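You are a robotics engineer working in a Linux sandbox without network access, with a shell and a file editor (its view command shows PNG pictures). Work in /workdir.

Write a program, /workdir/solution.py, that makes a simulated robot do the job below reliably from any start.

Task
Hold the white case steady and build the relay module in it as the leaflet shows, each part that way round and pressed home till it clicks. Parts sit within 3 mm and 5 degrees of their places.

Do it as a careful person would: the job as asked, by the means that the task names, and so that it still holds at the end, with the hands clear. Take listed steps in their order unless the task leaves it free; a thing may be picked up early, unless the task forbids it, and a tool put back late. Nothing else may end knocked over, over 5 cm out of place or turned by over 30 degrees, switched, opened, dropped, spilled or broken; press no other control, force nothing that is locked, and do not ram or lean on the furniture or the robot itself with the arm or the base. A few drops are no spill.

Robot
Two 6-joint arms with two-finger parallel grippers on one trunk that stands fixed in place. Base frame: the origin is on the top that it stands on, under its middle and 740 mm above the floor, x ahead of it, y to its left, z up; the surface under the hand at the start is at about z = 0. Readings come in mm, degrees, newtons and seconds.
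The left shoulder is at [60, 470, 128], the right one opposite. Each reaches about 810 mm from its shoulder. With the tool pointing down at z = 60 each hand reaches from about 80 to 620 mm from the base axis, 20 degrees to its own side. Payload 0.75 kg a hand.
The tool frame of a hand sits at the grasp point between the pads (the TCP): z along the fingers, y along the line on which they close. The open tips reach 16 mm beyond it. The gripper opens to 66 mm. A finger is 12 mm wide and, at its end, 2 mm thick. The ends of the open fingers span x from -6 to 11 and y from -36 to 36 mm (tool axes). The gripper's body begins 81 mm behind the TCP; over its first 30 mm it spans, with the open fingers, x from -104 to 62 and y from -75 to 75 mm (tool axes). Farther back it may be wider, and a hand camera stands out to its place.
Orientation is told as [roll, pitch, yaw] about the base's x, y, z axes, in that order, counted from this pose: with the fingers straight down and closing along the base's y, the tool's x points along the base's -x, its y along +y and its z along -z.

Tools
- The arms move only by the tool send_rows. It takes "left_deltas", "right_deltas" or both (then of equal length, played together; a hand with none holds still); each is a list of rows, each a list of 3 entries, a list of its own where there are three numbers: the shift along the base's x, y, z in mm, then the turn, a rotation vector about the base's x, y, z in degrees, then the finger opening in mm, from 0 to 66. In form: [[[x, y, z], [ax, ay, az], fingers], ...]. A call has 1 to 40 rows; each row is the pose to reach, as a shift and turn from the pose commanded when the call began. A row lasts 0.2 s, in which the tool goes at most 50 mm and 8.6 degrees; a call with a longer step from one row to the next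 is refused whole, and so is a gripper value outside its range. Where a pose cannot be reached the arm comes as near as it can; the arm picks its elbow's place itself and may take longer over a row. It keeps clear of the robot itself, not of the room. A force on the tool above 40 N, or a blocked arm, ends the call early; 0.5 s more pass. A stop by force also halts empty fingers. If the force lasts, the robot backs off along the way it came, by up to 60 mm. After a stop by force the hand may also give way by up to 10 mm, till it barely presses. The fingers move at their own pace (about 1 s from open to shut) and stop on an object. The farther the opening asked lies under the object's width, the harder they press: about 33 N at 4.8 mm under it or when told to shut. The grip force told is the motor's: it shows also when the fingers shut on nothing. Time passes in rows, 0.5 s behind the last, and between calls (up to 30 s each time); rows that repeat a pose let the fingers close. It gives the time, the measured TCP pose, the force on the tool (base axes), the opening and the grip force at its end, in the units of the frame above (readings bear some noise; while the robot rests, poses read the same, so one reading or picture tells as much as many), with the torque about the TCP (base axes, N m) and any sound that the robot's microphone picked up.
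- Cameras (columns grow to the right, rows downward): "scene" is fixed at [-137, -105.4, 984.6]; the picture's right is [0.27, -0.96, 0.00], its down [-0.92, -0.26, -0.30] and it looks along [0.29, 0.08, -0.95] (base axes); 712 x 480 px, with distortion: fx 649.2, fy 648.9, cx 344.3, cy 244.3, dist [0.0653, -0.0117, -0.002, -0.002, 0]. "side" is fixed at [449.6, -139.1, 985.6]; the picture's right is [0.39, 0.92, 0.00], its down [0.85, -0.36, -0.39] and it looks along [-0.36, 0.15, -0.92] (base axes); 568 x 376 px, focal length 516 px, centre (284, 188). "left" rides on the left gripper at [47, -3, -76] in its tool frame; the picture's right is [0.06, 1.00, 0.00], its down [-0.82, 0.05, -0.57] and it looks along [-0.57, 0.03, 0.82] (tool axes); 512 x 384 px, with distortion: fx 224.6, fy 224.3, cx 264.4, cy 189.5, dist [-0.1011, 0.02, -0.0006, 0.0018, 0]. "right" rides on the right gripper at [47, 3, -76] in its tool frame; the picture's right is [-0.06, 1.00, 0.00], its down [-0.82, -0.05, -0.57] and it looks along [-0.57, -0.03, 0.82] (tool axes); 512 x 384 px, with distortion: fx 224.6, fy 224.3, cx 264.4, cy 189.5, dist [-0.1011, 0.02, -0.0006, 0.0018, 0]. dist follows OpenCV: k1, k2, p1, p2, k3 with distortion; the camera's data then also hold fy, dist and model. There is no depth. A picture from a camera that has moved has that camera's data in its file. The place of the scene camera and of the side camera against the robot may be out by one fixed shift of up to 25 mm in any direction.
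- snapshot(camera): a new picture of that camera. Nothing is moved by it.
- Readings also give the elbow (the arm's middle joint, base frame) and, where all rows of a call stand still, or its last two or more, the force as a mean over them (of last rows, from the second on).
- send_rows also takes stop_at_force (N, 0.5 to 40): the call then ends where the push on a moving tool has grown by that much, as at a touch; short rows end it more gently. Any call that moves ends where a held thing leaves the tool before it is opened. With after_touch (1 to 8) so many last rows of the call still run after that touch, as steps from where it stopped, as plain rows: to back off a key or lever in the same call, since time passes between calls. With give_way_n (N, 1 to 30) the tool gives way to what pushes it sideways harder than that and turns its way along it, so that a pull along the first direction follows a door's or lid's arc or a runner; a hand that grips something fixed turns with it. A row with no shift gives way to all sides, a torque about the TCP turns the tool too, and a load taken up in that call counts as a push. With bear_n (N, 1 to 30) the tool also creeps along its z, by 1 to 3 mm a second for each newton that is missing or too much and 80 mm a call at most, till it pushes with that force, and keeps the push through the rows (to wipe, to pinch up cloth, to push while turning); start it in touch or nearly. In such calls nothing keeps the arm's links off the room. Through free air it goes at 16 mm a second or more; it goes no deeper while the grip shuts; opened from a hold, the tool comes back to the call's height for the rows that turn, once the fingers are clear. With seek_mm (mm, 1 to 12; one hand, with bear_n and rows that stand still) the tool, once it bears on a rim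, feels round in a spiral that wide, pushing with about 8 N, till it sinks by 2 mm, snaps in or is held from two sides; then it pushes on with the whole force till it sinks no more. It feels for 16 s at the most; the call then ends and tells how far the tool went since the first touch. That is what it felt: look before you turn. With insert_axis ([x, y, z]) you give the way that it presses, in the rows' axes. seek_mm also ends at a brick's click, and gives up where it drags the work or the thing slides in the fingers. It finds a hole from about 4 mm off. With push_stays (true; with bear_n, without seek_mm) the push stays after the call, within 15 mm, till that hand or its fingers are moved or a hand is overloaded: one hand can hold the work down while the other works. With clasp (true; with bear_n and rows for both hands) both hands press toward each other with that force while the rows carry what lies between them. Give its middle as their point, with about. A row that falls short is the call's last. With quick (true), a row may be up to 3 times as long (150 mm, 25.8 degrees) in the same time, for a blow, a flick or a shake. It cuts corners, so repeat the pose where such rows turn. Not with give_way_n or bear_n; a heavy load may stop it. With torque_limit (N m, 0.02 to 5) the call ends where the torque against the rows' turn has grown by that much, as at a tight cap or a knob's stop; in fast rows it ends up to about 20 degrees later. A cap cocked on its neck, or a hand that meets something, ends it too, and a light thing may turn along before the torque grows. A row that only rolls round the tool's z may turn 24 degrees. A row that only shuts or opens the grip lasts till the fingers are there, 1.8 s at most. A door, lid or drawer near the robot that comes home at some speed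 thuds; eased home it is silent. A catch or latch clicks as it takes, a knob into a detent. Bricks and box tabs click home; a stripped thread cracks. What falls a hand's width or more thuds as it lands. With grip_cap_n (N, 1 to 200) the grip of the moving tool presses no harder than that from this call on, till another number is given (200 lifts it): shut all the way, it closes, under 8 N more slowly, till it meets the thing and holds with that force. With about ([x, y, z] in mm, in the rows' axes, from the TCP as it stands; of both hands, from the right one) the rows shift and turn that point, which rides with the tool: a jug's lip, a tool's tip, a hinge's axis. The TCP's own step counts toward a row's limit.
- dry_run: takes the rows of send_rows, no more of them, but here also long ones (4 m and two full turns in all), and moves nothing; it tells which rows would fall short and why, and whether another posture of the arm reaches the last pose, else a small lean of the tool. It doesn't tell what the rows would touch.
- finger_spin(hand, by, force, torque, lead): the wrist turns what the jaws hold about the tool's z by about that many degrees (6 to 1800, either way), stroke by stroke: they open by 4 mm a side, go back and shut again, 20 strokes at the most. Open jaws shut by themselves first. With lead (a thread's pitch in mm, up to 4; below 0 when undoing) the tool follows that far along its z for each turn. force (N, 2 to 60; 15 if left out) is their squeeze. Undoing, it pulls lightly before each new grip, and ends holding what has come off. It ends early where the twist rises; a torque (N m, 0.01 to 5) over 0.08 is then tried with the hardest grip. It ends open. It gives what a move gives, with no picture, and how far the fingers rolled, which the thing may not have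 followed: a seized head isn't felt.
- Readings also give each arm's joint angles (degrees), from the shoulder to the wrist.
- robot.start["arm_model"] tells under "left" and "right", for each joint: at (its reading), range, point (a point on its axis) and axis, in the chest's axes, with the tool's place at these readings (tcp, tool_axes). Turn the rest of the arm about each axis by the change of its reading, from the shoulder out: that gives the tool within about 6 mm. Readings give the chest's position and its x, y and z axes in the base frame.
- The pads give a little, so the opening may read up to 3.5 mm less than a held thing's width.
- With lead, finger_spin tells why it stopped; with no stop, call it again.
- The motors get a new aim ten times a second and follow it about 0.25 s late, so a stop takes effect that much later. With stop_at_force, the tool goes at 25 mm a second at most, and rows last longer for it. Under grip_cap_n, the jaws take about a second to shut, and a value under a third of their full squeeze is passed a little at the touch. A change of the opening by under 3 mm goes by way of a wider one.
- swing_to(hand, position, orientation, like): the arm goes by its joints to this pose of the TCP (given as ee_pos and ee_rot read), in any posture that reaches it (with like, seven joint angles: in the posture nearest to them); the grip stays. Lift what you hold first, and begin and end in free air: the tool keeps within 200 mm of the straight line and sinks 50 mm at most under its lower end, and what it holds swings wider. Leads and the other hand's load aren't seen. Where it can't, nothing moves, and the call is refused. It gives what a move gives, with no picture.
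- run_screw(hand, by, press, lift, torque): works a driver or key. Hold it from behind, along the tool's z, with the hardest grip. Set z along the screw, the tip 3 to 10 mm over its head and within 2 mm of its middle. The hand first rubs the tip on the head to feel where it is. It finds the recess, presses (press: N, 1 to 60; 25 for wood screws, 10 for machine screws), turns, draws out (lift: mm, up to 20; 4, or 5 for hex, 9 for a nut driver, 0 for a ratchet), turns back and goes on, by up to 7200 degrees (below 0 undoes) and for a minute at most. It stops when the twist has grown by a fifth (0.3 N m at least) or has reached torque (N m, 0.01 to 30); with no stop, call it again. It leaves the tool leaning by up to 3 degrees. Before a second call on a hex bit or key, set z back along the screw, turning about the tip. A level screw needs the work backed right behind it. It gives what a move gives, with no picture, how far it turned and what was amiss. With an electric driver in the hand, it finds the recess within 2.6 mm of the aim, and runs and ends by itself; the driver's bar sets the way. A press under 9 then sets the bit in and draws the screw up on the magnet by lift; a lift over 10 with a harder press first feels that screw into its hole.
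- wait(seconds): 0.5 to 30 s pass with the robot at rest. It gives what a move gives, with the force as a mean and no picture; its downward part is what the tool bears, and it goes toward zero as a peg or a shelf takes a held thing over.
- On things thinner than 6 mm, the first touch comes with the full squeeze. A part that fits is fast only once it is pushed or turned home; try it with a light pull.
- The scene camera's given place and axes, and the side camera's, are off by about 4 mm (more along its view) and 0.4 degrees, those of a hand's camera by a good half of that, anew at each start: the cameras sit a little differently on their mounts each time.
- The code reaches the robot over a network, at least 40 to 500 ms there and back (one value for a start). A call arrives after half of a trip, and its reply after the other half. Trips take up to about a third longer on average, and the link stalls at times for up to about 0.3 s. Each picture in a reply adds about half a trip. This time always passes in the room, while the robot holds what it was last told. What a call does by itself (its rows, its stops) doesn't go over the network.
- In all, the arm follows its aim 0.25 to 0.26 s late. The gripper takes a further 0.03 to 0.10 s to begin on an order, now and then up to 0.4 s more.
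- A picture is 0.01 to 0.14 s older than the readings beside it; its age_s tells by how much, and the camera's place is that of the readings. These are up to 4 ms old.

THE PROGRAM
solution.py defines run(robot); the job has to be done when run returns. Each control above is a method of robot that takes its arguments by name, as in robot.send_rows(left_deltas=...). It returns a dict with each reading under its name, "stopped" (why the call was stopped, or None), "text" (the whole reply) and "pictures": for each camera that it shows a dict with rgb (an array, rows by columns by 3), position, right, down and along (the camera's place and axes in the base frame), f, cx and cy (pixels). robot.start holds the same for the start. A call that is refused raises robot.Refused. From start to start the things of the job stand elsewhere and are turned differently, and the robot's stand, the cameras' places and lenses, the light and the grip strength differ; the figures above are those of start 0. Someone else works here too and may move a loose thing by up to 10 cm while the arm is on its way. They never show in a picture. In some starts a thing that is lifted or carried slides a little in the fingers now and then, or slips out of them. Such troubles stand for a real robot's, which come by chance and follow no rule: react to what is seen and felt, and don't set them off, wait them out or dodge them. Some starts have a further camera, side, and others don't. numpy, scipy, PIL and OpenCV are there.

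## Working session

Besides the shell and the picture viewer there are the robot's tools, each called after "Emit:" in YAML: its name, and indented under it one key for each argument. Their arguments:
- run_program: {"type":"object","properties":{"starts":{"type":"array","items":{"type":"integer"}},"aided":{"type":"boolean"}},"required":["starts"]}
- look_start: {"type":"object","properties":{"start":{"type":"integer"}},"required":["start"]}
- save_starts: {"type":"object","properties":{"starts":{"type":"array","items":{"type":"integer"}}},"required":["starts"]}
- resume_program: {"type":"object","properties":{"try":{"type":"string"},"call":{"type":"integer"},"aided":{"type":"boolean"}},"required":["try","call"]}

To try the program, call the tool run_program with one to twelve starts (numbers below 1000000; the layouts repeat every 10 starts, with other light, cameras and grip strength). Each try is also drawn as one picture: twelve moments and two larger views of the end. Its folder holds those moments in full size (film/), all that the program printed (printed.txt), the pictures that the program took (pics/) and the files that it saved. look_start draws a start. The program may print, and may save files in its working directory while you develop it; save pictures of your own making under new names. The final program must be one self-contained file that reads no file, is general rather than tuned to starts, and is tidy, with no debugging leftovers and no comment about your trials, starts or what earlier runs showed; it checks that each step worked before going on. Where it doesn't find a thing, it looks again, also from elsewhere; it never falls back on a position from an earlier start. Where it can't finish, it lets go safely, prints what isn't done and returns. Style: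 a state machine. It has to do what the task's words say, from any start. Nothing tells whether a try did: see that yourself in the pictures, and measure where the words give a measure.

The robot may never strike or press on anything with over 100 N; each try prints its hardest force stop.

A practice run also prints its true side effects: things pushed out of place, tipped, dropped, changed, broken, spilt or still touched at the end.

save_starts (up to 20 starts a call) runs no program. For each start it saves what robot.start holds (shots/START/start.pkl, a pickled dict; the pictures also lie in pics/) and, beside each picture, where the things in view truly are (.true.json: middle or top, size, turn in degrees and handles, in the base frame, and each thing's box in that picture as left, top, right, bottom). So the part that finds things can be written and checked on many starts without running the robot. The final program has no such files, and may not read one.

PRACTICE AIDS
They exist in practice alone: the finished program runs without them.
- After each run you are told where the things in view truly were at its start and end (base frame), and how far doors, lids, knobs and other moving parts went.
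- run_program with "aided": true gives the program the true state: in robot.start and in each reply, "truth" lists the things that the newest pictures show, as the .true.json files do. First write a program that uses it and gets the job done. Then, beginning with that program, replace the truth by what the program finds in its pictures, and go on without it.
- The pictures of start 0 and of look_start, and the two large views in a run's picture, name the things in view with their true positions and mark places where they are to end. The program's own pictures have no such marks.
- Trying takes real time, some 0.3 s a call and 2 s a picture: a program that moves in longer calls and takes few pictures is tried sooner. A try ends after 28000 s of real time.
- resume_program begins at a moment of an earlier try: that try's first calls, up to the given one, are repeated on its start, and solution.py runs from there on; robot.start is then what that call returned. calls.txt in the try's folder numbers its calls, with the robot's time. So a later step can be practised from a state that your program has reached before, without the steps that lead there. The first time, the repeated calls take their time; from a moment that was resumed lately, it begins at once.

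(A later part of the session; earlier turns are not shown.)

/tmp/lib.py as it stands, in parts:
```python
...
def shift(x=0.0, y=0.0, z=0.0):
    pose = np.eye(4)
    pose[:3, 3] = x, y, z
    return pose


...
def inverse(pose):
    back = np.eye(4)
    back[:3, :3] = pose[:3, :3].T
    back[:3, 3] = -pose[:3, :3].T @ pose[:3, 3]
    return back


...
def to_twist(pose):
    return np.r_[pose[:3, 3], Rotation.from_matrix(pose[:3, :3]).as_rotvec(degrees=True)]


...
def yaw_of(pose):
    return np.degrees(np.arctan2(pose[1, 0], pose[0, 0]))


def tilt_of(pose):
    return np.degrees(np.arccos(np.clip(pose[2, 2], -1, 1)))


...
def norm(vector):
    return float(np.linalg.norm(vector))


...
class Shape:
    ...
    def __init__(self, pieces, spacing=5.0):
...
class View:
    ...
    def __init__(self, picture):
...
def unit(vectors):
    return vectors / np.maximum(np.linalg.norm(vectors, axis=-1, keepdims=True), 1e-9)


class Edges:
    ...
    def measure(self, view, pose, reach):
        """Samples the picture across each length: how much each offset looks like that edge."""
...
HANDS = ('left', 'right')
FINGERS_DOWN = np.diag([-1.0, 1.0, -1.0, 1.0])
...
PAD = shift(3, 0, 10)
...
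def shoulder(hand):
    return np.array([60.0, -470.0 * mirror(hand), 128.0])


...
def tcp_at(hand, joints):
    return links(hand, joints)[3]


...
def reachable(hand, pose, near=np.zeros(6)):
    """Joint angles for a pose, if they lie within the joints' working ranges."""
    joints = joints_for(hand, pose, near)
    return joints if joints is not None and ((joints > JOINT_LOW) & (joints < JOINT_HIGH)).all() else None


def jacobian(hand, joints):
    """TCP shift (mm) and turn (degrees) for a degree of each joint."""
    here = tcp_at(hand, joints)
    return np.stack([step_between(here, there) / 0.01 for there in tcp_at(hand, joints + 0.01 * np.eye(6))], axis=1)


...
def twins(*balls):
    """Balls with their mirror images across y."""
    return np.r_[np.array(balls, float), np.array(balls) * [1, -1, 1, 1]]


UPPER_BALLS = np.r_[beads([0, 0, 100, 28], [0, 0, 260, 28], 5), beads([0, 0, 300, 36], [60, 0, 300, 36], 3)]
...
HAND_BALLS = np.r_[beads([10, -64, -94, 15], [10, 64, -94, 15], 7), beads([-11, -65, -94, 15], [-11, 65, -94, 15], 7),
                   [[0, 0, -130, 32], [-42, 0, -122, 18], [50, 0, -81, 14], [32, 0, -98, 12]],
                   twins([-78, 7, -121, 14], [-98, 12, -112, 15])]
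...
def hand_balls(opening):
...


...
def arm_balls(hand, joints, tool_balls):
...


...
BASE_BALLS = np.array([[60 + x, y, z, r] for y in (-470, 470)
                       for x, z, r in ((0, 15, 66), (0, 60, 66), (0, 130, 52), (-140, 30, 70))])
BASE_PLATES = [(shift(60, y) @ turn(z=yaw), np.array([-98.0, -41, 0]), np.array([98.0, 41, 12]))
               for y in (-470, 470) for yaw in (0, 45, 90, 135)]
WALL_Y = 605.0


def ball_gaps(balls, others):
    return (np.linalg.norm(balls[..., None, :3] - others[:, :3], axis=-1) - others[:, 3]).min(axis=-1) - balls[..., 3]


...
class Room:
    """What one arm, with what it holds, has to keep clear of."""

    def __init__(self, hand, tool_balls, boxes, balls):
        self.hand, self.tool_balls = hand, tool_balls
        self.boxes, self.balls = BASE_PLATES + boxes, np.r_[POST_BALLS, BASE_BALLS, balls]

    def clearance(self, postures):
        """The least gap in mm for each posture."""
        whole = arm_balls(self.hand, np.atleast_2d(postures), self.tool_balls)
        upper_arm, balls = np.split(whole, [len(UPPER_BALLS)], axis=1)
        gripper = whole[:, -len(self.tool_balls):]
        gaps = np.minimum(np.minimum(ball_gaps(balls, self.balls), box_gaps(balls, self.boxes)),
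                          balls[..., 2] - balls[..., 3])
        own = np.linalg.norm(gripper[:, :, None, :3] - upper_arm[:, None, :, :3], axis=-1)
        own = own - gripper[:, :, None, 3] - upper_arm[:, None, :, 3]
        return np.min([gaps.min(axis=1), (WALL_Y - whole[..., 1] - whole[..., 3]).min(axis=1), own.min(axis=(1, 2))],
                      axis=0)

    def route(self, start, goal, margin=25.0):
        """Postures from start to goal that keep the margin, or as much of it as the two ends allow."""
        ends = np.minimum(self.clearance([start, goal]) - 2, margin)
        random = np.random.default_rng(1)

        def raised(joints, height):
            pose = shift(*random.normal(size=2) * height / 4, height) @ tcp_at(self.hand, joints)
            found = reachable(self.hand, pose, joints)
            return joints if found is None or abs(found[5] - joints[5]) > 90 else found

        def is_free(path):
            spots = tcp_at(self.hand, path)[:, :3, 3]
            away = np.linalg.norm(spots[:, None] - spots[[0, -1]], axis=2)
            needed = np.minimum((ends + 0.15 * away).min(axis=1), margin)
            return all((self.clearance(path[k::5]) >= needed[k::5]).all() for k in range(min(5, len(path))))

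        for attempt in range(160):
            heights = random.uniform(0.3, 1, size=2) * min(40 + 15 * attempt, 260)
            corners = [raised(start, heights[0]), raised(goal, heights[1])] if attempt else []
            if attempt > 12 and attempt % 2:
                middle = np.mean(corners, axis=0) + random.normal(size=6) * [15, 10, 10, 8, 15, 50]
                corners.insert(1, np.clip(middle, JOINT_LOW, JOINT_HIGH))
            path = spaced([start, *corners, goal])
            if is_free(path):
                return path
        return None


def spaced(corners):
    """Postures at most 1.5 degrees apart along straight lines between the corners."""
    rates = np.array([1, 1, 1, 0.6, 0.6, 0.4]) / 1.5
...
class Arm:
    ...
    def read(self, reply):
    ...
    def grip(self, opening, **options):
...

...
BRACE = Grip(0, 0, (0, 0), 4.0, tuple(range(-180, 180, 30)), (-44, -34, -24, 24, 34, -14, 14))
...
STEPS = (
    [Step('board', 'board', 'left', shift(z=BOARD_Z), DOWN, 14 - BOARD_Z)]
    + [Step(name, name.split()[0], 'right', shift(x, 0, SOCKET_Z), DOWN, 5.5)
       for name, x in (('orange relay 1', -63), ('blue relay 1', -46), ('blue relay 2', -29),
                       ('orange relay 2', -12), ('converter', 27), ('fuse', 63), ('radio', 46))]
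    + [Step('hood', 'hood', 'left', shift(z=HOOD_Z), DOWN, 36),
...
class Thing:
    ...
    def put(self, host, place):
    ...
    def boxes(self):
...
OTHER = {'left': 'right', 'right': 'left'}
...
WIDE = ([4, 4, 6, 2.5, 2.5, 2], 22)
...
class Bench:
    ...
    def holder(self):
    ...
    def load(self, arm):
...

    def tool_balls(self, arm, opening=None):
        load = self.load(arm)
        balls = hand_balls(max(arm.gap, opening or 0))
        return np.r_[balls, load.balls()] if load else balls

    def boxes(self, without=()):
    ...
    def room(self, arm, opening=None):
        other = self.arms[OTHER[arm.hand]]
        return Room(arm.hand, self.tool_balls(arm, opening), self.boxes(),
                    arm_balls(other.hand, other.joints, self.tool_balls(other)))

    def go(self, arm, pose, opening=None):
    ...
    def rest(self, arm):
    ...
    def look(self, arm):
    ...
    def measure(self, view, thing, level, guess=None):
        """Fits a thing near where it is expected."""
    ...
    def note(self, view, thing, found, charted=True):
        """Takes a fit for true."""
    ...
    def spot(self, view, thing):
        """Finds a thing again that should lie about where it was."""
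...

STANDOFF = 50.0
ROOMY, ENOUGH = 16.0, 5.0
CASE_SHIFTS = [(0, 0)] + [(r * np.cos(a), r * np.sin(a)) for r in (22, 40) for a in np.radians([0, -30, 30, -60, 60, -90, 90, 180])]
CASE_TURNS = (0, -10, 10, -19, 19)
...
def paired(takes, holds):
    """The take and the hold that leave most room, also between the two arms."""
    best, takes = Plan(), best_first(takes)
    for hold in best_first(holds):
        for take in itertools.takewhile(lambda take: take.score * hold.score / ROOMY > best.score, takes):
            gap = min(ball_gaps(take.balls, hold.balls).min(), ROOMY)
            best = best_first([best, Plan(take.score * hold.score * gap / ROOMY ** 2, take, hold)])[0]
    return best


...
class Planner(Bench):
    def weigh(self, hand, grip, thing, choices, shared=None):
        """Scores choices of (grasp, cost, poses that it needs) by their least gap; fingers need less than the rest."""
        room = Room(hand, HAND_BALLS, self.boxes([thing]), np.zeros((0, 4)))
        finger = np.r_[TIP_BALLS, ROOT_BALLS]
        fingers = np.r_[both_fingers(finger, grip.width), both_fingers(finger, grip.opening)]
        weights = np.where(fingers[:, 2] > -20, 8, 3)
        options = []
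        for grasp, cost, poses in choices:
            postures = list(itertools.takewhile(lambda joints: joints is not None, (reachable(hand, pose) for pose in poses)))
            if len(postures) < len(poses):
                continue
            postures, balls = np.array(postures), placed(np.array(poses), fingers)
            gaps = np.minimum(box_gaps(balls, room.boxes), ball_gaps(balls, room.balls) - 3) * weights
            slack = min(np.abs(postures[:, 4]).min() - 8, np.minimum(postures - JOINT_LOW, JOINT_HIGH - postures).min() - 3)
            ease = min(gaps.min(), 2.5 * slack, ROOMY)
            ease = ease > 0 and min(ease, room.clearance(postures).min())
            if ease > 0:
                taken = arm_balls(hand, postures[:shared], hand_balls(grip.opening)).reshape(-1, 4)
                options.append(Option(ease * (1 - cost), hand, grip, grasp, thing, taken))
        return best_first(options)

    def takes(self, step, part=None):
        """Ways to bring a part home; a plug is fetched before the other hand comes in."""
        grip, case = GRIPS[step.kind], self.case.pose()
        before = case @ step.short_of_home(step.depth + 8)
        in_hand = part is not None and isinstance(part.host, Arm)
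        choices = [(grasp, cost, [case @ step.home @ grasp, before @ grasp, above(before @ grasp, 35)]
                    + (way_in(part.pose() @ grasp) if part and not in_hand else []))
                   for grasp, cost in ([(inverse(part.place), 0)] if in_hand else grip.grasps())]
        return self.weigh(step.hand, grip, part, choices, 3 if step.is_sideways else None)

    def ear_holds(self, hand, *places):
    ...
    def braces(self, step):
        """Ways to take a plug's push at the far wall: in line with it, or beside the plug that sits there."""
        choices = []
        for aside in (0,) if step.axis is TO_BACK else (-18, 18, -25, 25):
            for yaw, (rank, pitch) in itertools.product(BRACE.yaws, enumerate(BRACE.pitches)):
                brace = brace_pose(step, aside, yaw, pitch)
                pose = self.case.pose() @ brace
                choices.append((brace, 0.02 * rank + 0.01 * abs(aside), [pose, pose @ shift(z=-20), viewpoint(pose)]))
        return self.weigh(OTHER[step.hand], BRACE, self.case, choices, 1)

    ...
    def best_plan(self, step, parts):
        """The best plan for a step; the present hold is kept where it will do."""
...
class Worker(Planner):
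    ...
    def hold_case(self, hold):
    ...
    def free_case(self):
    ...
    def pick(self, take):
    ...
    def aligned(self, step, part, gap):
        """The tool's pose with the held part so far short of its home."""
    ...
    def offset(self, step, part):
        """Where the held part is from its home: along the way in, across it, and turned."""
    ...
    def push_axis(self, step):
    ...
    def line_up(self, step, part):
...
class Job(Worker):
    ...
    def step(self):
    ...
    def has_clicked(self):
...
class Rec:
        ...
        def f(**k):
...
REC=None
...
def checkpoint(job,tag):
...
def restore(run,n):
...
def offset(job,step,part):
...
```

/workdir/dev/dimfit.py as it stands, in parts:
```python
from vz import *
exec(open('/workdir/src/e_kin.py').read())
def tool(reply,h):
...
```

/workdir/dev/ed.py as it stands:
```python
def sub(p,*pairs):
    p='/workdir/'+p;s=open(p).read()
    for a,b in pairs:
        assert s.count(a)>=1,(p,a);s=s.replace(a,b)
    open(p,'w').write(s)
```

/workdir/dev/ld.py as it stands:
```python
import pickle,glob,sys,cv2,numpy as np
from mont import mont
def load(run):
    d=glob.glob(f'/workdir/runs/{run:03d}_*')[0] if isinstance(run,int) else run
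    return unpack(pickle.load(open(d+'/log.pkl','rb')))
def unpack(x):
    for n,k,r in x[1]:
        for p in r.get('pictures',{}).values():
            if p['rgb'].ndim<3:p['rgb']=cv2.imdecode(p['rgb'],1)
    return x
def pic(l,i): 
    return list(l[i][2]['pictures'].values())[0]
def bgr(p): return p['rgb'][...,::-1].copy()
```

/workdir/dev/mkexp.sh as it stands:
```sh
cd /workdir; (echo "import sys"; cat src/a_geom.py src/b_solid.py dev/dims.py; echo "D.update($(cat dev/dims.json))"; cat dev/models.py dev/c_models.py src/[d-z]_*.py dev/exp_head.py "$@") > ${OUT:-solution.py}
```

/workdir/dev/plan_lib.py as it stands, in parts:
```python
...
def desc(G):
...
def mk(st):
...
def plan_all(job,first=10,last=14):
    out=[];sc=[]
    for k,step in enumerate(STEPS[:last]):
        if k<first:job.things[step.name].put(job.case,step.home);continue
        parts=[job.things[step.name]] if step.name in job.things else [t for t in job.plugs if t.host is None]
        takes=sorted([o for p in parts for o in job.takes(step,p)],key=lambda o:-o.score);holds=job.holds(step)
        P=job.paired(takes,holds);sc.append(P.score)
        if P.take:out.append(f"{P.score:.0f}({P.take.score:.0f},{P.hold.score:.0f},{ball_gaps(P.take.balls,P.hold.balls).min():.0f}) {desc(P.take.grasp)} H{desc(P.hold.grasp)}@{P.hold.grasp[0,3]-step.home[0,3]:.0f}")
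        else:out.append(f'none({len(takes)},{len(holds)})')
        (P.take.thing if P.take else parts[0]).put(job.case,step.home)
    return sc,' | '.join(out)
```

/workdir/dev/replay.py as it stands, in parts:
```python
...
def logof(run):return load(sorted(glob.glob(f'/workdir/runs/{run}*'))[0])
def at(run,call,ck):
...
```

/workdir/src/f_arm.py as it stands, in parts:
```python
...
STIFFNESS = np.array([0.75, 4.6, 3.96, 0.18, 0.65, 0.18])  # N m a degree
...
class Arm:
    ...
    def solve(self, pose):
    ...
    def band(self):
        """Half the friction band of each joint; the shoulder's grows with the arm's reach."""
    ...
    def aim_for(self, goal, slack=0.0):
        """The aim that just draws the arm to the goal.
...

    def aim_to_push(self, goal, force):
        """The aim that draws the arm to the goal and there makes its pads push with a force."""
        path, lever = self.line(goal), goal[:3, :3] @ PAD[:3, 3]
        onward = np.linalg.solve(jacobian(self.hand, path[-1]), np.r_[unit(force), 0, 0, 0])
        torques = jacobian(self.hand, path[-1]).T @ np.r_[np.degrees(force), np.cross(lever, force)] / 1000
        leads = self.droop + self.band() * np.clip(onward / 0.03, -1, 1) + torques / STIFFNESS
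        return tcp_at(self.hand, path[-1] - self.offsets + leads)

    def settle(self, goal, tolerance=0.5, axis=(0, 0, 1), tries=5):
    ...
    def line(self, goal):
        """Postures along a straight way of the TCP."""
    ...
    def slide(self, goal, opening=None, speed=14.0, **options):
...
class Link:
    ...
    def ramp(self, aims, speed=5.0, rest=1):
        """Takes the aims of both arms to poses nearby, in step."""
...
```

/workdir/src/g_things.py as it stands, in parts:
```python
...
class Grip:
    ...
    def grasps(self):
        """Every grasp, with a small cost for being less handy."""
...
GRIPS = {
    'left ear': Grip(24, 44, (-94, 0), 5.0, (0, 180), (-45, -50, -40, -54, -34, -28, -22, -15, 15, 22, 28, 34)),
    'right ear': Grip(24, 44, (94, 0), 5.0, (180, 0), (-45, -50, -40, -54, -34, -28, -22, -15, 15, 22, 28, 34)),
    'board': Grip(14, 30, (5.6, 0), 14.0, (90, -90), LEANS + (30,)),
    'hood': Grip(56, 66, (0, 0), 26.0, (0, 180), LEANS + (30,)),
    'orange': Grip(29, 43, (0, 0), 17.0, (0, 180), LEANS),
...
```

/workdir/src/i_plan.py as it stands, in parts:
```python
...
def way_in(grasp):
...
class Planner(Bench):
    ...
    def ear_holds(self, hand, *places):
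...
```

View /workdir/v/a.png

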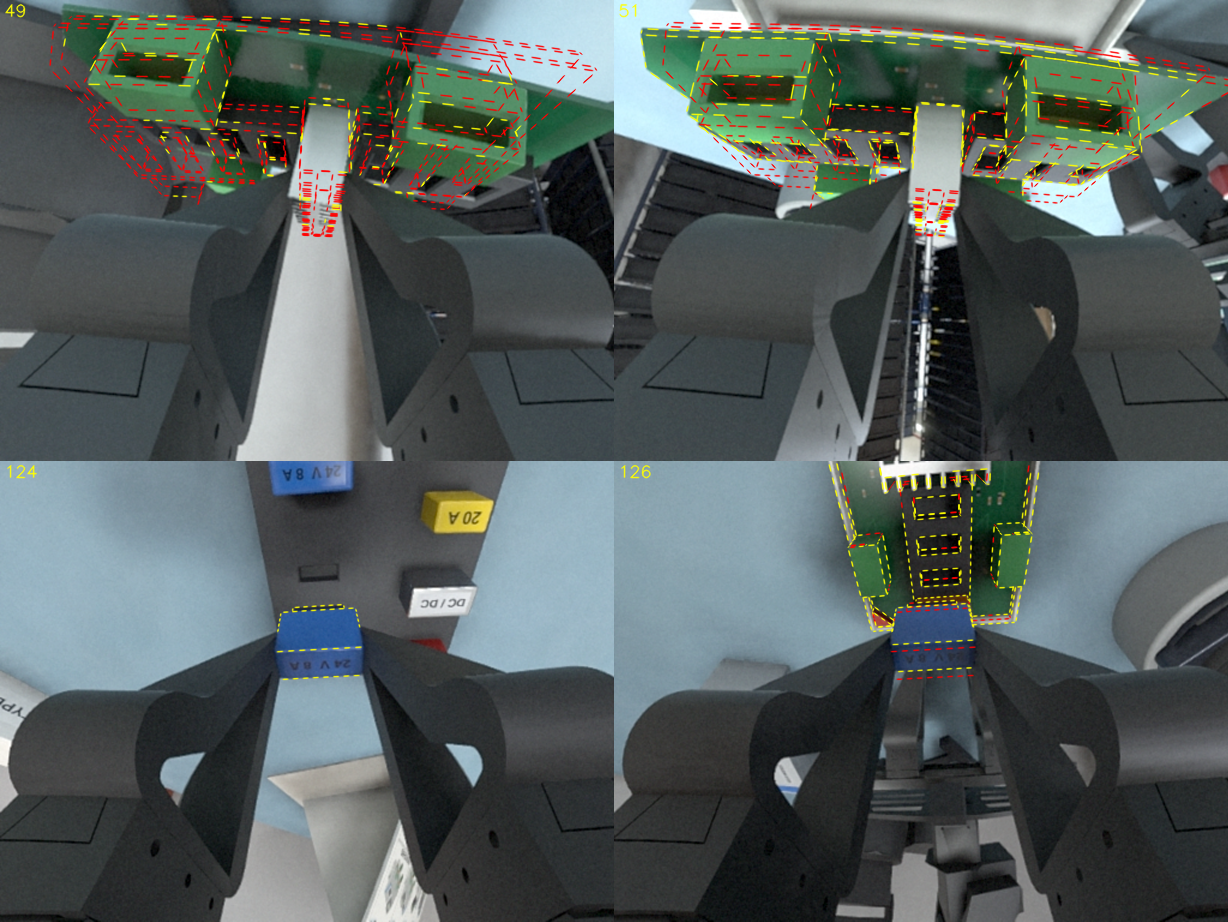

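```bash
cd /workdir; cp -r src old/src_2; cd dev; python - <<'E'
from ed import sub
sub('src/e_kin.py',
("for x, z, r in ((0, 15, 66), (0, 60, 66), (0, 130, 52), (-140, 30, 70))])","for x, z, r in ((0, 15, 66), (0, 128, 135), (-140, 30, 70))])"),
("WALL_Y = 605.0\n","""WALL_Y = 605.0
ARM_GAP = 8.0
WAYS_OUT = [unit(np.array([0.0, 0, 1]))] + [unit(np.array([np.cos(angle), np.sin(angle), rise]))
                                            for rise in (2.5, 0.9, 0.15) for angle in np.radians(np.arange(0, 360, 45))]
"""),
('''    def route(self, start, goal, margin=25.0):
        """Postures from start to goal that keep the margin, or as much of it as the two ends allow."""
        ends''','''    def way_out(self, start, margin=MARGIN):
        """Postures that lead from a tight spot to where there is more room, upward where that will do."""
        path, lengths = [start], np.arange(6, 73, 6)
        for _ in range(3):
            here, pose, best = self.clearance(path[-1])[0], tcp_at(self.hand, path[-1]), (1.0, [])
            for way in WAYS_OUT if here < margin - 2 else ():
                leg = postures_for(self.hand, [shift(*way * length) @ pose for length in lengths], path[-1])
                gaps = self.clearance([path[-1], *leg])
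                dips = np.maximum.accumulate(np.maximum(min(here, 12) - gaps, 0))
                gains = np.minimum(gaps, margin) - here - 8 * dips - np.r_[0, lengths][:len(gaps)] * (0.16 - 0.14 * way[2])
                best = max(best, (gains.max(), leg[:gains.argmax()]), key=lambda pair: pair[0])
            path += best[1]
        return path

    def route(self, start, goal):
        """Postures from start to goal: out of any tight spot, through free air, and in again."""
        out, back = self.way_out(start), self.way_out(goal)
        for first, last, margin in ((out, back, MARGIN), ([start], [goal], MARGIN), (out, back, MARGIN / 2)):
            corners = self.crossing(first[-1], last[-1], margin)
            if corners is not None:
                return spaced([*first, *corners, *last[::-1]])
        return None

    def crossing(self, start, goal, margin):
        """Corners of a way from start to goal that keeps the margin, or as much of it as the two ends allow."""
        ends'''),
("""            path = spaced([start, *corners, goal])
            if is_free(path):
                return path
""","""            if is_free(spaced([start, *corners, goal])):
                return corners
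"""),
("""def jacobian(hand""",'''def postures_for(hand, poses, near=np.zeros(6)):
    """Joint angles for the poses in turn, as far as they can be reached."""
    return list(itertools.takewhile(lambda joints: joints is not None, (reachable(hand, pose, near) for pose in poses)))


def jacobian(hand'''),
("ARM_GAP = 8.0\n","MARGIN, ARM_GAP = 25.0, 8.0\n"),
)
sub('src/i_plan.py',
("postures = list(itertools.takewhile(lambda joints: joints is not None, (reachable(hand, pose) for pose in poses)))","postures = postures_for(hand, poses)"),
("gap = min(ball_gaps(take.balls, hold.balls).min(), ROOMY)","gap = min(ball_gaps(take.balls, hold.balls).min() - ARM_GAP, ROOMY)"),
("def weigh(self, hand, grip, thing, choices, shared=None):","def weigh(self, hand, grip, thing, choices, shared=None, lead=None):"),
("""                taken = arm_balls(hand, postures[:shared], hand_balls(grip.opening)).reshape(-1, 4)
""","""                aims = [] if lead is None else postures_for(hand, [shift(*lead) @ poses[0]])
                taken = arm_balls(hand, [*postures[:shared], *aims], hand_balls(grip.opening)).reshape(-1, 4)
"""),
("""        return self.weigh(step.hand, grip, part, choices, 3 if step.is_sideways else None)
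""","""        if step.is_sideways:
            return self.weigh(step.hand, grip, part, choices, 3, PUSH_LEAD * case[:3, :3] @ step.axis)
        return self.weigh(step.hand, grip, part, choices)
"""),
("return self.weigh(OTHER[step.hand], BRACE, self.case, choices, 1)","return self.weigh(OTHER[step.hand], BRACE, self.case, choices, 2, -PUSH_LEAD * self.case.pose()[:3, :3] @ step.axis)"),
("STANDOFF = 50.0\n","STANDOFF = 50.0\nPUSH_LEAD = 25.0\n"),
)
sub('src/h_job.py',
("arm_balls(other.hand, other.joints, self.tool_balls(other)))","arm_balls(other.hand, other.joints, self.tool_balls(other)) + [0, 0, 0, ARM_GAP])"),
)
E
cat plan_test.py; OUT=/tmp/lib.py sh mkexp.sh
```

```text
exec(open('plan_lib.py').read())
for st in eval(sys.argv[1]):
    job=mk(st);out=[];t0=time.time();job.berth=job.case.pose().copy()
    while len(job.done)<14:
        try:s=Job.__dict__['on_choose'].__closure__[0].cell_contents(job)
        except Trouble as t:out.append(str(t));break
        if s is State.MAKE_ROOM:out.append(f'ROOM{step_between(job.berth,job.target[0])[[0,1,5]].round()} {job.target[1].hand} {job.target[1].score:.0f}');job.case.place=job.target[0];job.hold=None
        elif s is State.RELAY:out.append(f'RELAY{to_twist(job.target[0])[[0,1,5]].round()} {job.target[1].score:.0f}');job.target[1].thing.place=job.target[0];job.hold=None
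        else:
            P=job.plan;out.append(f'{job.step.name[:3]} {P.score:.0f}'+('' if P.hold is job.hold else 'H'));job.hold=P.hold;job.part.put(job.case,job.step.home);job.done.append(1);job.rearranged=0
    print(st,' '.join(out),f'{time.time()-t0:.0f}s',flush=True)
```

```bash
cd /workdir/dev; (timeout 560 python plan_test.py "range(0,5)" > /tmp/p1.txt 2>&1 &  timeout 560 python plan_test.py "range(5,10)" > /tmp/p2.txt 2>&1; wait); cat /tmp/p1.txt /tmp/p2.txt
```

```text
0 there is no room to put the board in 1s
1 boa 12H ora 12H blu 13 blu 13 ora 13 con 14 fus 14 rad 14 hoo 12H dis 15H ROOM[ 11.  19. -10.] left 15 fro 16H ROOM[40.  0. 19.] right 15 fro 12H bac 8H RELAY[  90. -230.   66.] 6 bac 9H 27s
2 boa 12H ora 13H blu 13 blu 14 ora 6H con 14 fus 14 rad 14 hoo 14H dis 8H fro 6H fro 13H ROOM[-22.   0. -19.] left 15 bac 9H RELAY[  40. -230.  100.] 10 bac 9H 92s
3 ROOM[  0.   0. -10.] left 16 boa 12H ora 13H blu 13 blu 14 ora 14 con 14 fus 14 rad 14 hoo 13H dis 16H fro 13H fro 9H RELAY[  40. -230.   74.] 13 bac 11H there is no room to put the back plug 2 in 31s
4 boa 15H ora 13H blu 13 blu 14 ora 16 con 16 fus 16 rad 16 hoo 14H dis 13H ROOM[22.  0. 10.] right 15 fro 13H fro 13H ROOM[-22.   0. -19.] right 15 bac 10H ROOM[ 40.   0. -10.] right 15 RELAY[  40. -130.  -69.] 12 bac 10H 148s
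5 boa 11H ora 13H blu 13 blu 14 ora 6H con 14 fus 14 rad 14 hoo 14H dis 5H fro 9H ROOM[ 20.  35. -19.] left 15 fro 10H bac 11H bac 11H 25s
6 boa 12H ora 8H blu 11 blu 12 ora 12 con 13 fus 13 rad 13 hoo 15H dis 13H ROOM[22.  0.  0.] right 16 fro 13H fro 11H ROOM[ 11. -19. -10.] right 16 bac 10H RELAY[  40. -230.   81.] 6 bac 10H 36s
7 ROOM[  0.   0. -10.] left 16 boa 13H ora 13H blu 13 blu 14 ora 14 con 14 fus 14 rad 14 hoo 15H dis 15H ROOM[0. 0. 0.] left 16 fro 13H fro 11H RELAY[  90. -130.  -82.] 12 bac 11H there is no room to put the back plug 2 in 32s
8 there is no room to put the board in 1s
9 boa 14H ora 9H blu 13 blu 13 ora 9H con 10 fus 10 rad 10 hoo 16H dis 6H fro 11H ROOM[11. 19.  0.] left 16 fro 11H bac 12H RELAY[  90. -230.   70.] 12 bac 11H 13s
```

```bash
cd /workdir/dev; cat > /tmp/x.py <<'E'
exec(open('replay.py').read())
import collections
best=collections.defaultdict(lambda:999)
for d in sorted(glob.glob('/workdir/runs/0*')):
    try:s,l=load(d)
    except Exception as e:continue
    for i,(n,k,r) in enumerate(l):
        if 'left_ee_pos' not in r or n=='dry_run':continue
        for h in HANDS:
            j=np.delete(np.array(r[h+'_joint angles'],float),2)
            B=arm_balls(h,j,hand_balls(r[h+'_opening']))[len(UPPER_BALLS):]
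            v=B[:,:3]-shoulder(h);dist=np.linalg.norm(v,axis=1)-B[:,3];el=np.degrees(np.arctan2(v[:,2],np.linalg.norm(v[:,:2],axis=1)))
            for e,x in zip(el,dist):
                key=int(e//10*10)
                if x<best[key]:best[key]=x;best[key,'w']=(d[-11:],i)
for k in sorted(k for k in best if isinstance(k,int)):print(k,round(best[k]),best[k,'w'])
for run,ck,calls in(('027_start28',29,range(39,45)),('027_start22',33,range(44,51)),('027_start28',68,range(77,83))):
    for c in calls:
        job,v=at(run,c,(run,ck));a=job.arms['left'];r=logof(run)[1][c-1][2]
        print(run,c,a.pose[:3,3].round(),'gap',a.gap,'F',a.force,r.get('left_wrist_torque'))
    print(job.things['board'].pose()[:3,3],yaw_of(job.things['board'].pose()))
E
python - < /tmp/x.py
```

```text
-40 185 ('/004_start9', 40)
-30 155 ('008_start17', 32)
-20 126 ('008_start17', 32)
-10 123 ('008_start17', 32)
0 117 ('008_start17', 32)
10 90 ('027_start22', 173)
20 98 ('027_start22', 171)
30 108 ('027_start22', 175)
40 131 ('022_start16', 16)
50 155 ('008_start17', 107)
60 177 ('008_start17', 107)
70 195 ('008_start17', 107)
80 214 ('008_start17', 76)
027_start28 39 [ 55. 289.  45.] gap 29.9 F [-0.1 -0.2  3. ] [0.15, -0.13, 0.06]
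027_start28 40 [ 54. 289.  45.] gap 29.9 F [-1.9 -5.7 -1.6] [-0.08, 0.05, 0.01]
027_start28 41 [ 54. 290.  45.] gap 13.3 F [-1.2 -5.2 -0.7] [-0.11, 0.11, 0.05]
027_start28 42 [ 53. 291.  55.] gap 13.3 F [-1.2 -0.7 -7.8] [-0.19, 0.11, -0.08]
027_start28 43 [ 51. 297.  87.] gap 18.7 F [ -0.7   3.9 -20.9] [-0.72, 0.11, 0.02]
027_start28 44 [ 51. 297.  87.] gap 18.7 F [ -0.7   3.9 -20.9] None
[ 52.8 296.1  12. ] -70.97219026901936
027_start22 44 [ 40. 272.  45.] gap 29.9 F [ 0.  -1.6  4. ] [0.22, 0.09, -0.1]
027_start22 45 [ 40. 273.  43.] gap 29.9 F [ 0.9 -2.3  4.4] [0.23, 0.12, -0.12]
027_start22 46 [ 40. 273.  43.] gap 13.3 F [ 0.2 -1.3  5.4] [0.01, -0.19, -0.09]
027_start22 47 [ 40. 275.  52.] gap 13.3 F [-1.1  1.1 -7.9] [-0.26, -0.11, 0.11]
027_start22 48 [ 41. 278.  86.] gap 15.7 F [ -2.    5.1 -19.7] [-1.14, -0.06, 0.15]
027_start22 49 [ 41. 278.  86.] gap 15.7 F [ -2.    5.1 -19.7] None
027_start22 50 [177.  21.  92.] gap 13.3 F [-5.   8.3 -1. ] [0.14, 0.05, -0.19]
[ 41.  282.8  12. ] -119.50144406415205
027_start28 77 [ 53. 274.  45.] gap 29.9 F [-0.1 -1.6  3.8] [0.18, -0.1, 0.06]
027_start28 78 [ 52. 274.  45.] gap 29.9 F [ 0.1 -0.5 -1.6] [-0.07, 0.04, -0.02]
027_start28 79 [ 51. 274.  45.] gap 13.3 F [-1.2 -1.8  0.2] [0.05, -0.17, 0.03]
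027_start28 80 [ 51. 277.  55.] gap 13.3 F [ 1.  -0.6 -7.7] [-0.2, 0.09, -0.1]
027_start28 81 [ 50. 274.  93.] gap 13.7 F [ 1.2 -2.5 -9.3] [-0.4, 0.07, -0.1]
027_start28 82 [ 50. 274.  93.] gap 13.7 F [ 1.2 -2.5 -9.3] None
[ 51.  280.1  12. ] -67.04755523722348
```

```bash
cd /workdir/dev; python - <<'E'
from ed import sub
sub('src/e_kin.py',
("for x, z, r in ((0, 15, 66), (0, 128, 135), (-140, 30, 70))])","for x, z, r in ((0, 15, 66), (0, 60, 66), (0, 130, 60), (-140, 30, 70))])\nSHOULDER_BALLS = twins([60, 470, 128, 135])\nNO_BALLS = np.zeros((0, 4))"),
("""    def __init__(self, hand, tool_balls, boxes, balls):
        self.hand, self.tool_balls = hand, tool_balls
""","""    def __init__(self, hand, tool_balls, boxes, balls=NO_BALLS, load_balls=NO_BALLS):
        self.hand, self.tool_balls, self.loaded = hand, np.r_[tool_balls, load_balls], len(load_balls)
"""),
("""        own = np.linalg.norm(gripper""","""        if self.loaded:
            gaps[:, -self.loaded:] = np.minimum(gaps[:, -self.loaded:], ball_gaps(balls[:, -self.loaded:], SHOULDER_BALLS))
        own = np.linalg.norm(gripper"""),
)
sub('src/i_plan.py',("Room(hand, HAND_BALLS, self.boxes([thing]), np.zeros((0, 4)))","Room(hand, HAND_BALLS, self.boxes([thing]))"))
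sub('src/h_job.py',
("""    def tool_balls(self, arm, opening=None):
        load = self.load(arm)
        balls = hand_balls(max(arm.gap, opening or 0))
        return np.r_[balls, load.balls()] if load else balls
""","""    def load_balls(self, arm):
        return self.load(arm).balls() if self.load(arm) else NO_BALLS
"""),
("""        return Room(arm.hand, self.tool_balls(arm, opening), self.boxes(),
                    arm_balls(other.hand, other.joints, self.tool_balls(other)) + [0, 0, 0, ARM_GAP])
""","""        others = arm_balls(other.hand, other.joints, np.r_[hand_balls(other.gap), self.load_balls(other)])
        return Room(arm.hand, hand_balls(max(arm.gap, opening or 0)), self.boxes(), others + [0, 0, 0, ARM_GAP],
                    self.load_balls(arm))
"""))
E
OUT=/tmp/lib.py sh mkexp.sh; (timeout 560 python plan_test.py "range(0,5)" > /tmp/p1.txt 2>&1 &  timeout 560 python plan_test.py "range(5,10)" > /tmp/p2.txt 2>&1; wait); cat /tmp/p1.txt /tmp/p2.txt
```

```text
0 boa 12H ora 13H blu 13 blu 14 ora 16 con 16 fus 16 rad 16 hoo 14H dis 16H ROOM[ 11. -19.  10.] right 15 fro 10H fro 12H ROOM[ 11. -19. -19.] left 16 bac 10H ROOM[  0. -40.  19.] left 15 bac 8H 114s
1 boa 13H ora 12H blu 13 blu 13 ora 14 con 14 fus 14 rad 14 hoo 13H dis 16H ROOM[ 11.  19. -10.] left 16 fro 16H ROOM[40.  0. 19.] right 15 fro 12H bac 8H bac 9H 20s
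2 boa 12H ora 13H blu 13 blu 14 ora 14 con 14 fus 14 rad 14 hoo 14H dis 16H fro 6H fro 13H ROOM[-22.   0. -19.] left 15 bac 9H bac 9H 74s
3 ROOM[  0.   0. -10.] left 16 boa 13H ora 13H blu 13 blu 14 ora 14 con 14 fus 14 rad 14 hoo 14H dis 16H fro 13H fro 10H bac 10H bac 6H 6s
4 boa 15H ora 13H blu 13 blu 14 ora 16 con 16 fus 16 rad 16 hoo 16H dis 16H ROOM[22.  0. 10.] right 15 fro 13H fro 13H ROOM[-22.   0. -19.] right 15 bac 10H ROOM[ 40.   0. -10.] right 15 RELAY[  40. -130.  -69.] 12 bac 10H 157s
5 boa 11H ora 13H blu 13 blu 14 ora 14 con 14 fus 14 rad 14 hoo 15H dis 16H fro 9H ROOM[ 20.  35. -19.] left 15 fro 10H bac 11H bac 11H 22s
6 boa 12H ora 8H blu 11 blu 12 ora 12 con 13 fus 13 rad 13 hoo 15H dis 16H ROOM[22.  0.  0.] right 16 fro 13H fro 13H ROOM[ 11. -19. -10.] right 16 bac 10H bac 10H 32s
7 ROOM[  0.   0. -10.] left 16 boa 14H ora 13H blu 13 blu 14 ora 14 con 14 fus 14 rad 14 hoo 16H dis 16H ROOM[0. 0. 0.] left 16 fro 13H fro 11H bac 11H RELAY[  90. -130.  -82.] 12 bac 11H 13s
8 boa 12H ora 9H blu 12 blu 13 ora 13 con 14 fus 15 rad 15 hoo 15H dis 16H ROOM[  0.   0. -10.] left 16 fro 12H ROOM[22.  0.  0.] left 16 fro 11H bac 11H bac 9H 23s
9 boa 14H ora 9H blu 13 blu 13 ora 13 con 15 fus 15 rad 15 hoo 16H dis 16H fro 11H ROOM[11. 19.  0.] left 16 fro 11H bac 12H bac 11H 10s
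```

```bash
cd /workdir/dev; cp ../src/i_plan.py /tmp/i_plan_brace.py; cp ../src/j_work.py /tmp/j_work_brace.py; cp ../src/k_job.py /tmp/k_job_brace.py; cp ../src/g_things.py /tmp/g_things_brace.py; cat > /tmp/pt.py <<'E'
exec(open('plan_lib.py').read())
def holds(self,step):
    if not step.is_sideways:return self.ear_holds(OTHER[step.hand], self.case.pose())
    hand='left';grip = GRIPS[hand + ' ear']
    choices = [(grasp, cost / 3, way_in(self.case.pose() @ grasp)) for grasp, cost in grip.grasps()]
    return self.weigh(hand, grip, self.case, choices, 1,-PUSH_LEAD * self.case.pose()[:3, :3] @ step.axis)
Planner.holds=holds
exec(open('plan_test.py').read().split('\n',1)[1].replace("f'{job.step.name[:3]} {P.score:.0f}'","f'{job.step.name[:3]} {P.score:.0f}'+(f'({P.take.score:.0f},{P.hold.score:.0f} {desc(P.take.grasp)} {desc(P.hold.grasp)})' if job.step.is_sideways else '')"))
E
cp /tmp/pt.py pt.py; (timeout 560 python pt.py "range(0,5)" > /tmp/p1.txt 2>&1 &  timeout 560 python pt.py "range(5,10)" > /tmp/p2.txt 2>&1; wait); cat /tmp/p1.txt /tmp/p2.txt | sed 's/boa.*hoo/../'; grep -n -i "ear" e4.py | head
```

```text
0 .. 14H dis 16H ROOM[ 22.   0. -19.] left 16 fro 11(13,14 y90p-24 y0p-54)H fro 16(16,16 y90p-0 y0p-50)H ROOM[  0. -40. -10.] right 16 bac 9(15,14 y90p-18 y0p-54)H bac 14(16,14 y90p-0 y0p-54)H 23s
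1 .. 13H dis 16H ROOM[ 40.  -0. -19.] left 16 fro 9(15,14 y90p-18 y0p-54)H ROOM[40.  0. 10.] right 16 fro 11(13,14 y90p-0 y0p-54)H bac 9(12,14 y-90p16 y0p-54)H bac 14(16,14 y90p-0 y0p-54)H 16s
2 .. 14H dis 16H ROOM[22.  0.  0.] right 15 fro 12(14,14 y90p-24 y0p-54)H fro 16(16,16 y90p-0 y0p-45)H ROOM[  0. -40. -19.] right 15 bac 12(14,14 y90p-24 y0p-54)H bac 14(16,14 y90p-0 y0p-54)H 23s
3 ROOM[  0.   0. -10.] left 16 .. 14H dis 16H fro 13(13,16 y90p-30 y0p-50)H fro 16(16,16 y90p-0 y0p-45)H bac 13(14,16 y90p-30 y0p-50)H bac 9(9,16 y90p-24 y0p-45)H 4s
4 .. 16H dis 16H ROOM[35. 20. 10.] left 16 fro 11(12,14 y90p-24 y0p-54)H fro 16(16,16 y90p-0 y0p-45)H ROOM[  0. -40. -19.] right 15 bac 12(14,14 y90p-24 y0p-54)H RELAY[  40. -130. -114.] 12 bac 14(16,14 y90p-0 y0p-54)H 38s
5 .. 15H dis 16H fro 8(15,14 y90p-12 y0p-54)H ROOM[22.  0.  0.] left 16 fro 10(10,16 y90p-0 y0p-45)H bac 8(12,14 y90p-24 y0p-50)H bac 16(16,16 y90p-0 y0p-45)H 4s
6 .. 15H dis 16H ROOM[ 11. -19.  10.] right 16 fro 12(13,14 y90p-24 y0p-54)H fro 16(16,16 y90p-0 y0p-45)H ROOM[  0. -40. -19.] right 16 bac 13(13,16 y90p-30 y0p-50)H bac 16(16,16 y90p-0 y0p-45)H 22s
7 ROOM[  0.   0. -10.] left 16 .. 16H dis 16H ROOM[ 11. -19.   0.] right 15 fro 13(14,16 y90p-30 y0p-50)H fro 16(16,16 y90p-0 y0p-45)H bac 12(14,14 y90p-24 y0p-54)H RELAY[  90. -130.  -82.] 13 bac 16(16,16 y90p-0 y0p-45)H 10s
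8 .. 15H dis 16H ROOM[ 22.   0. -10.] left 16 fro 12(14,14 y90p-24 y0p-54)H fro 16(16,16 y90p-0 y0p-45)H bac 13(14,16 y90p-30 y0p-50)H bac 16(16,16 y90p-0 y0p-45)H 10s
9 .. 16H dis 16H fro 7(11,14 y-90p8 y0p-54)H fro 9(9,16 y-90p-6 y0p-45)H bac 13(14,16 y90p-30 y0p-50)H bac 16(16,16 y90p-0 y0p-45)H 3s
```

```bash
cd /workdir/dev; cat > pt.py <<'E'
exec(open('plan_lib.py').read())
def ears(self,step,lead):
    hand='left';grip = GRIPS[hand + ' ear']
    choices = [(grasp, cost / 3, way_in(self.case.pose() @ grasp)) for grasp, cost in grip.grasps()]
    return self.weigh(hand, grip, self.case, choices, 1,-lead * self.case.pose()[:3, :3] @ step.axis)
for st in eval(sys.argv[1]):
    job=mk(st);out=[]
    for k,step in enumerate(STEPS):
        if k<10:job.things[step.name].put(job.case,step.home);continue
        takes=job.takes(step);o=f'T{takes[0].score if takes else 0:.0f}'
        for H in(ears(job,step,25),job.braces(step)):
            P=paired(takes,H)
            o+=f' {P.score:.0f}({P.take.score:.0f},{P.hold.score:.0f},{ball_gaps(P.take.balls,P.hold.balls).min():.0f})' if P.take else ' -'
        out.append(o);job.plugs[k-10].put(job.case,step.home)
    print(st,' | '.join(out),flush=True)
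E
(timeout 560 python pt.py "range(0,5)" > /tmp/p1.txt 2>&1 &  timeout 560 python pt.py "range(5,10)" > /tmp/p2.txt 2>&1; wait); cat /tmp/p1.txt /tmp/p2.txt
```

```text
0 T13 0(3,10,13) - | T16 16(16,16,52) 11(15,14,23) | T16 - 1(16,3,12) | T16 16(16,16,52) 6(12,11,20)
1 T0 - - | T0 - - | T16 13(14,16,26) 11(16,12,23) | T16 16(16,16,65) -
2 T16 5(9,14,18) 6(9,15,20) | T16 16(16,16,52) 13(15,15,32) | T16 3(16,14,11) - | T16 16(16,16,52) 2(13,5,15)
3 T16 12(14,14,24) 13(14,15,27) | T16 16(16,16,52) 5(11,12,17) | T16 13(14,16,26) 12(16,12,25) | T16 16(16,16,52) 8(13,10,35)
4 T5 - - | T16 16(16,16,52) 13(15,15,32) | T16 3(16,14,11) - | T16 16(16,16,52) 3(15,11,13)
5 T16 8(15,14,18) 9(12,11,25) | T4 4(4,16,50) - | T16 13(14,16,26) 11(15,12,34) | T16 16(16,16,52) 5(14,5,27)
6 T16 4(16,14,13) 3(6,15,17) | T16 16(16,16,65) 13(15,15,32) | T16 - 2(16,7,13) | T16 16(16,16,65) 8(15,9,34)
7 T16 8(15,14,18) 13(13,16,28) | T16 16(16,16,52) 11(14,14,23) | T16 8(15,14,18) 11(16,12,23) | T16 16(16,16,52) 11(16,12,22)
8 T16 4(15,14,13) 3(6,10,20) | T16 16(16,16,52) 6(11,15,17) | T16 13(14,16,26) 11(15,12,31) | T16 16(16,16,52) 8(14,10,28)
9 T16 7(11,14,19) 11(11,16,28) | T9 9(9,16,52) - | T16 13(14,16,26) 11(13,13,28) | T16 16(16,16,52) 11(15,12,34)
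```

```bash
cd /workdir/dev; python - <<'E'
from ed import sub
sub('src/f_arm.py',
('''    def aim_to_push(self, goal, force):
        """The aim that draws the arm to the goal and there makes its pads push with a force."""
        path, lever = self.line(goal), goal[:3, :3] @ PAD[:3, 3]
        onward = np.linalg.solve(jacobian(self.hand, path[-1]), np.r_[unit(force), 0, 0, 0])
        torques = jacobian(self.hand, path[-1]).T @ np.r_[np.degrees(force), np.cross(lever, force)] / 1000
        leads = self.droop + self.band() * np.clip(onward / 0.03, -1, 1) + torques / STIFFNESS
        return tcp_at(self.hand, path[-1] - self.offsets + leads)
''','''    def bend(self, joints, force, spot):
        """How far the joints give under a force at a spot."""
        lever = spot - tcp_at(self.hand, joints)[:3, 3]
        return jacobian(self.hand, joints).T @ np.r_[np.degrees(force), np.cross(lever, force)] / 1000 / STIFFNESS

    def aim_to_push(self, goal, force):
        """The aim that draws the arm to the goal and there makes its pads push with a force."""
        joints = self.line(goal)[-1]
        onward = np.linalg.solve(jacobian(self.hand, joints), np.r_[unit(force), 0, 0, 0])
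        leads = self.droop + self.band() * np.clip(onward / 0.03, -1, 1) + self.bend(joints, force, (goal @ PAD)[:3, 3])
        return tcp_at(self.hand, joints - self.offsets + leads)

    def aim_to_bear(self, joints, force, spot):
        """The aim that keeps the arm in a posture while a force acts on what it holds."""
        return tcp_at(self.hand, joints - self.offsets + self.droop - self.bend(joints, force, spot))
'''))
E
cat > e7.py <<'E'
def both(job,tag):
    L,R=job.arms['left'],job.arms['right'];o=[]
    for a in(L,R):
        v=job.look(a);f=job.measure(v,job.case,WIDE,job.case.pose(a) if a is R else a.pose@job.inhand);job.note(v,job.case,f,False)
        o.append(f'{a.hand} #{len(REC.log)} sup {f.support:.2f} case {f.seen[:3,3]} {yaw_of(f.seen):.1f} tilt {tilt_of(f.seen):.1f} hand {to_twist(inverse(f.seen)@a.pose@FINGERS_DOWN)}')
    print('>'+tag,' | '.join(o),'gap',job.offset(job.step,job.part),job.link.clicks,job.link.pops)
def holds(self,step):
    hand='left';grip = GRIPS[hand + ' ear']
    choices = [(grasp, cost / 3, way_in(self.case.pose() @ grasp)) for grasp, cost in grip.grasps()]
    return self.weigh(hand, grip, self.case, choices, 1,-PUSH_LEAD * self.case.pose()[:3, :3] @ step.axis)
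Planner.holds=holds
def main(r):
    job=restore('027_start22',402);step=job.step
    job.rest(job.arms['right']);job.free_case()
    job.plan=job.best_plan(step,[p for p in job.plugs if not p.host]);job.hold_case(job.plan.hold);job.pick(job.plan.take)
    part=job.part;arm,holder=part.host,job.holder;job.clicks_before=job.link.clicks
    job.inhand=inverse(holder.pose)@job.case.pose(holder)
    job.line_up(step,part);checkpoint(job,'lined')
    both(job,'start');stand=holder.joints
    arm.slide(job.aligned(step, part, 5.0), speed=3, free=False);both(job,'slid')
    for force in (1.5,3,4.5,6):
        goal=job.aligned(step,part,max(job.offset(step,part)[0]-2,0));push=force*job.push_axis(step)
        job.link.ramp({arm: arm.aim_to_push(goal,push), holder: holder.aim_to_bear(stand,push,(goal@PAD)[:3,3])});both(job,f'F{force}')
        if job.has_clicked():break
    job.link.ramp({arm: arm.aim_for(arm.pose), holder: holder.aim_for(holder.pose)});both(job,'relaxed')
E
sh mkexp.sh dev/e7.py
```

```text
(no output)
```

Emit:
resume_program:
  try: "027_start22"
  call: 402

```text
start 22: the program ran to its end; ended at 675 s after 48 calls; force stops 0; side effects: rm plug0 is still touched; picture: runs/031_start22/film.png
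truly, at the start (base frame, mm): white module case middle [181.0, 22.0, 7.0], turned -56.0 degrees; green relay board middle [48.0, 278.0, 28.0], turned -118.0 degrees; orange relay middle [315.0, -244.0, 21.0], turned -125.0 degrees; blue relay middle [261.0, -323.0, 21.0], turned -125.0 degrees; blue relay middle [288.0, -283.0, 21.0], turned -125.0 degrees; orange relay middle [233.0, -362.0, 21.0], turned -125.0 degrees; silver converter module middle [243.0, -243.0, 20.0], turned -125.0 degrees; red radio module middle [268.0, -206.0, 22.0], turned -125.0 degrees; yellow fuse middle [222.0, -274.0, 19.0], turned -125.0 degrees; grey module hood middle [224.0, 274.0, 24.0], turned -69.0 degrees; black display middle [187.0, -323.0, 15.0], turned -125.0 degrees; green terminal plug middle [102.0, -156.0, 7.0], turned -121.0 degrees; green terminal plug middle [33.0, -155.0, 7.0], turned -121.0 degrees; green terminal plug middle [66.0, -216.0, 7.0], turned 101.0 degrees; green terminal plug middle [56.0, -278.0, 7.0], turned 55.0 degrees; leaflet middle [465.0, 107.0, 133.0], turned -106.0 degrees
truly, at the end (base frame, mm): white module case middle [193.0, 30.0, 7.0], turned -27.0 degrees; green relay board middle [193.0, 30.0, 25.0], turned -27.0 degrees; orange relay middle [137.0, 58.0, 29.0], turned -27.0 degrees; blue relay middle [168.0, 43.0, 28.0], turned -26.0 degrees; blue relay middle [152.0, 50.0, 29.0], turned -27.0 degrees; orange relay middle [183.0, 35.0, 29.0], turned -27.0 degrees; silver converter module middle [217.0, 17.0, 27.0], turned -27.0 degrees; red radio module middle [234.0, 9.0, 29.0], turned -27.0 degrees; yellow fuse middle [250.0, 1.0, 27.0], turned -27.0 degrees; grey module hood middle [193.0, 30.0, 35.0], turned -27.0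 degrees; black display middle [226.0, 14.0, 62.0], turned -27.0 degrees; green terminal plug middle [199.0, -33.0, 22.0], turned -49.0 degrees; green terminal plug middle [33.0, -155.0, 7.0], turned -121.0 degrees; green terminal plug middle [140.0, 3.0, 23.0], turned -27.0 degrees; green terminal plug middle [56.0, -278.0, 7.0], turned 55.0 degrees; plate rest middle [48.0, 278.0, 6.0], turned -118.0 degrees
>start left #29 sup 0.93 case [173.   24.1  -0.3] -55.8 tilt 1.0 hand [-100.1   -0.2   21.5    0.5  -44.6   -0.1] | right #30 sup 0.69 case [172.3  23.6   0.4] -56.1 tilt 0.8 hand [ 35.9 -58.8  35.5   0.5   0.3  90.1] gap (np.float64(9.764171670033392), array([-0.3,  0. , -0.3]), array([-0.2,  0.5,  0. ])) 11 0
>slid left #32 sup 0.92 case [173.3  24.2  -0.3] -55.6 tilt 0.9 hand [-100.1   -0.2   21.5    0.5  -44.6   -0.2] | right #33 sup 0.70 case [172.7  23.6   0.9] -55.9 tilt 0.8 hand [ 35.4 -56.6  34.5   0.3  -0.2  89.5] gap (np.float64(7.47138373181447), array([-0.6,  0. , -1.3]), array([-0. ,  0.1, -0.5])) 11 0
>F1.5 left #35 sup 0.94 case [173.   23.7   0.1] -55.2 tilt 1.1 hand [-100.    -0.2   21.6    0.1  -44.6   -1. ] | right #36 sup 0.71 case [172.7  23.    0.8] -55.4 tilt 0.6 hand [ 35.7 -55.3  34.5  -0.   -0.6  89.5] gap (np.float64(6.2324309486726435), array([-0.2,  0. , -1.3]), array([-0. , -0.4, -0.5])) 11 0
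>F3 left #38 sup 0.74 case [166.8  23.6  -1.1] -54.4 tilt 1.1 hand [-98.4  -0.9  20.7   0.6 -46.4  -4.1] | right #39 sup 0.66 case [172.9  24.3   1.1] -50.0 tilt 0.2 hand [ 34.4 -55.   34.6  -0.4  -1.3  84.7] gap (np.float64(5.796132424152489), array([-1. ,  0. , -1.1]), array([ 0.2, -1.1, -5.3])) 11 0
>F4.5 left #41 sup 0.51 case [147.4  13.3   1.8] -61.4 tilt 3.4 hand [-98.3  -0.9  19.5   5.9 -46.2  -2.7] | right #42 sup 0.44 case [181.4  28.1   1.3] -48.1 tilt 2.3 hand [ 37.9 -53.5  33.    2.7  -0.8  88.5] gap (np.float64(3.7550518725743984), array([ 1.5,  0. , -2.7]), array([ 1.9,  1.3, -1.6])) 11 0
  ! 43 ['stopped in row 5 (left hand): the held thing left the tool; the commanded pose is now the measured one']
>F6 left #44 sup 0.32 case [132.6   9.8   7.7] -69.1 tilt 8.1 hand [-98.3  -9.7  13.8  -1.9 -45.3   3.3] | right #45 sup 0.19 case [181.6  26.8   5.5] -45.6 tilt 2.6 hand [ 49.  -36.8  29.1   1.   -1.9  86.7] gap (np.float64(-12.824634590831138), array([13.3,  0. , -6.6]), array([ 1.5, -0.5, -3.3])) 11 0
>relaxed left #47 sup 0.25 case [131.4   9.1   6.4] -67.2 tilt 7.5 hand [-98.9  -4.6  13.7  -2.3 -45.8   1.7] | right #48 sup 0.22 case [183.8  28.4   1.7] -45.6 tilt 6.6 hand [ 50.  -42.5  26.7   7.   -2.8  86.6] gap (np.float64(-8.707215214160072), array([13.2,  0. , -8.7]), array([ 5.9,  2.7, -3.3])) 11 0
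real 90s cpu 6s
```

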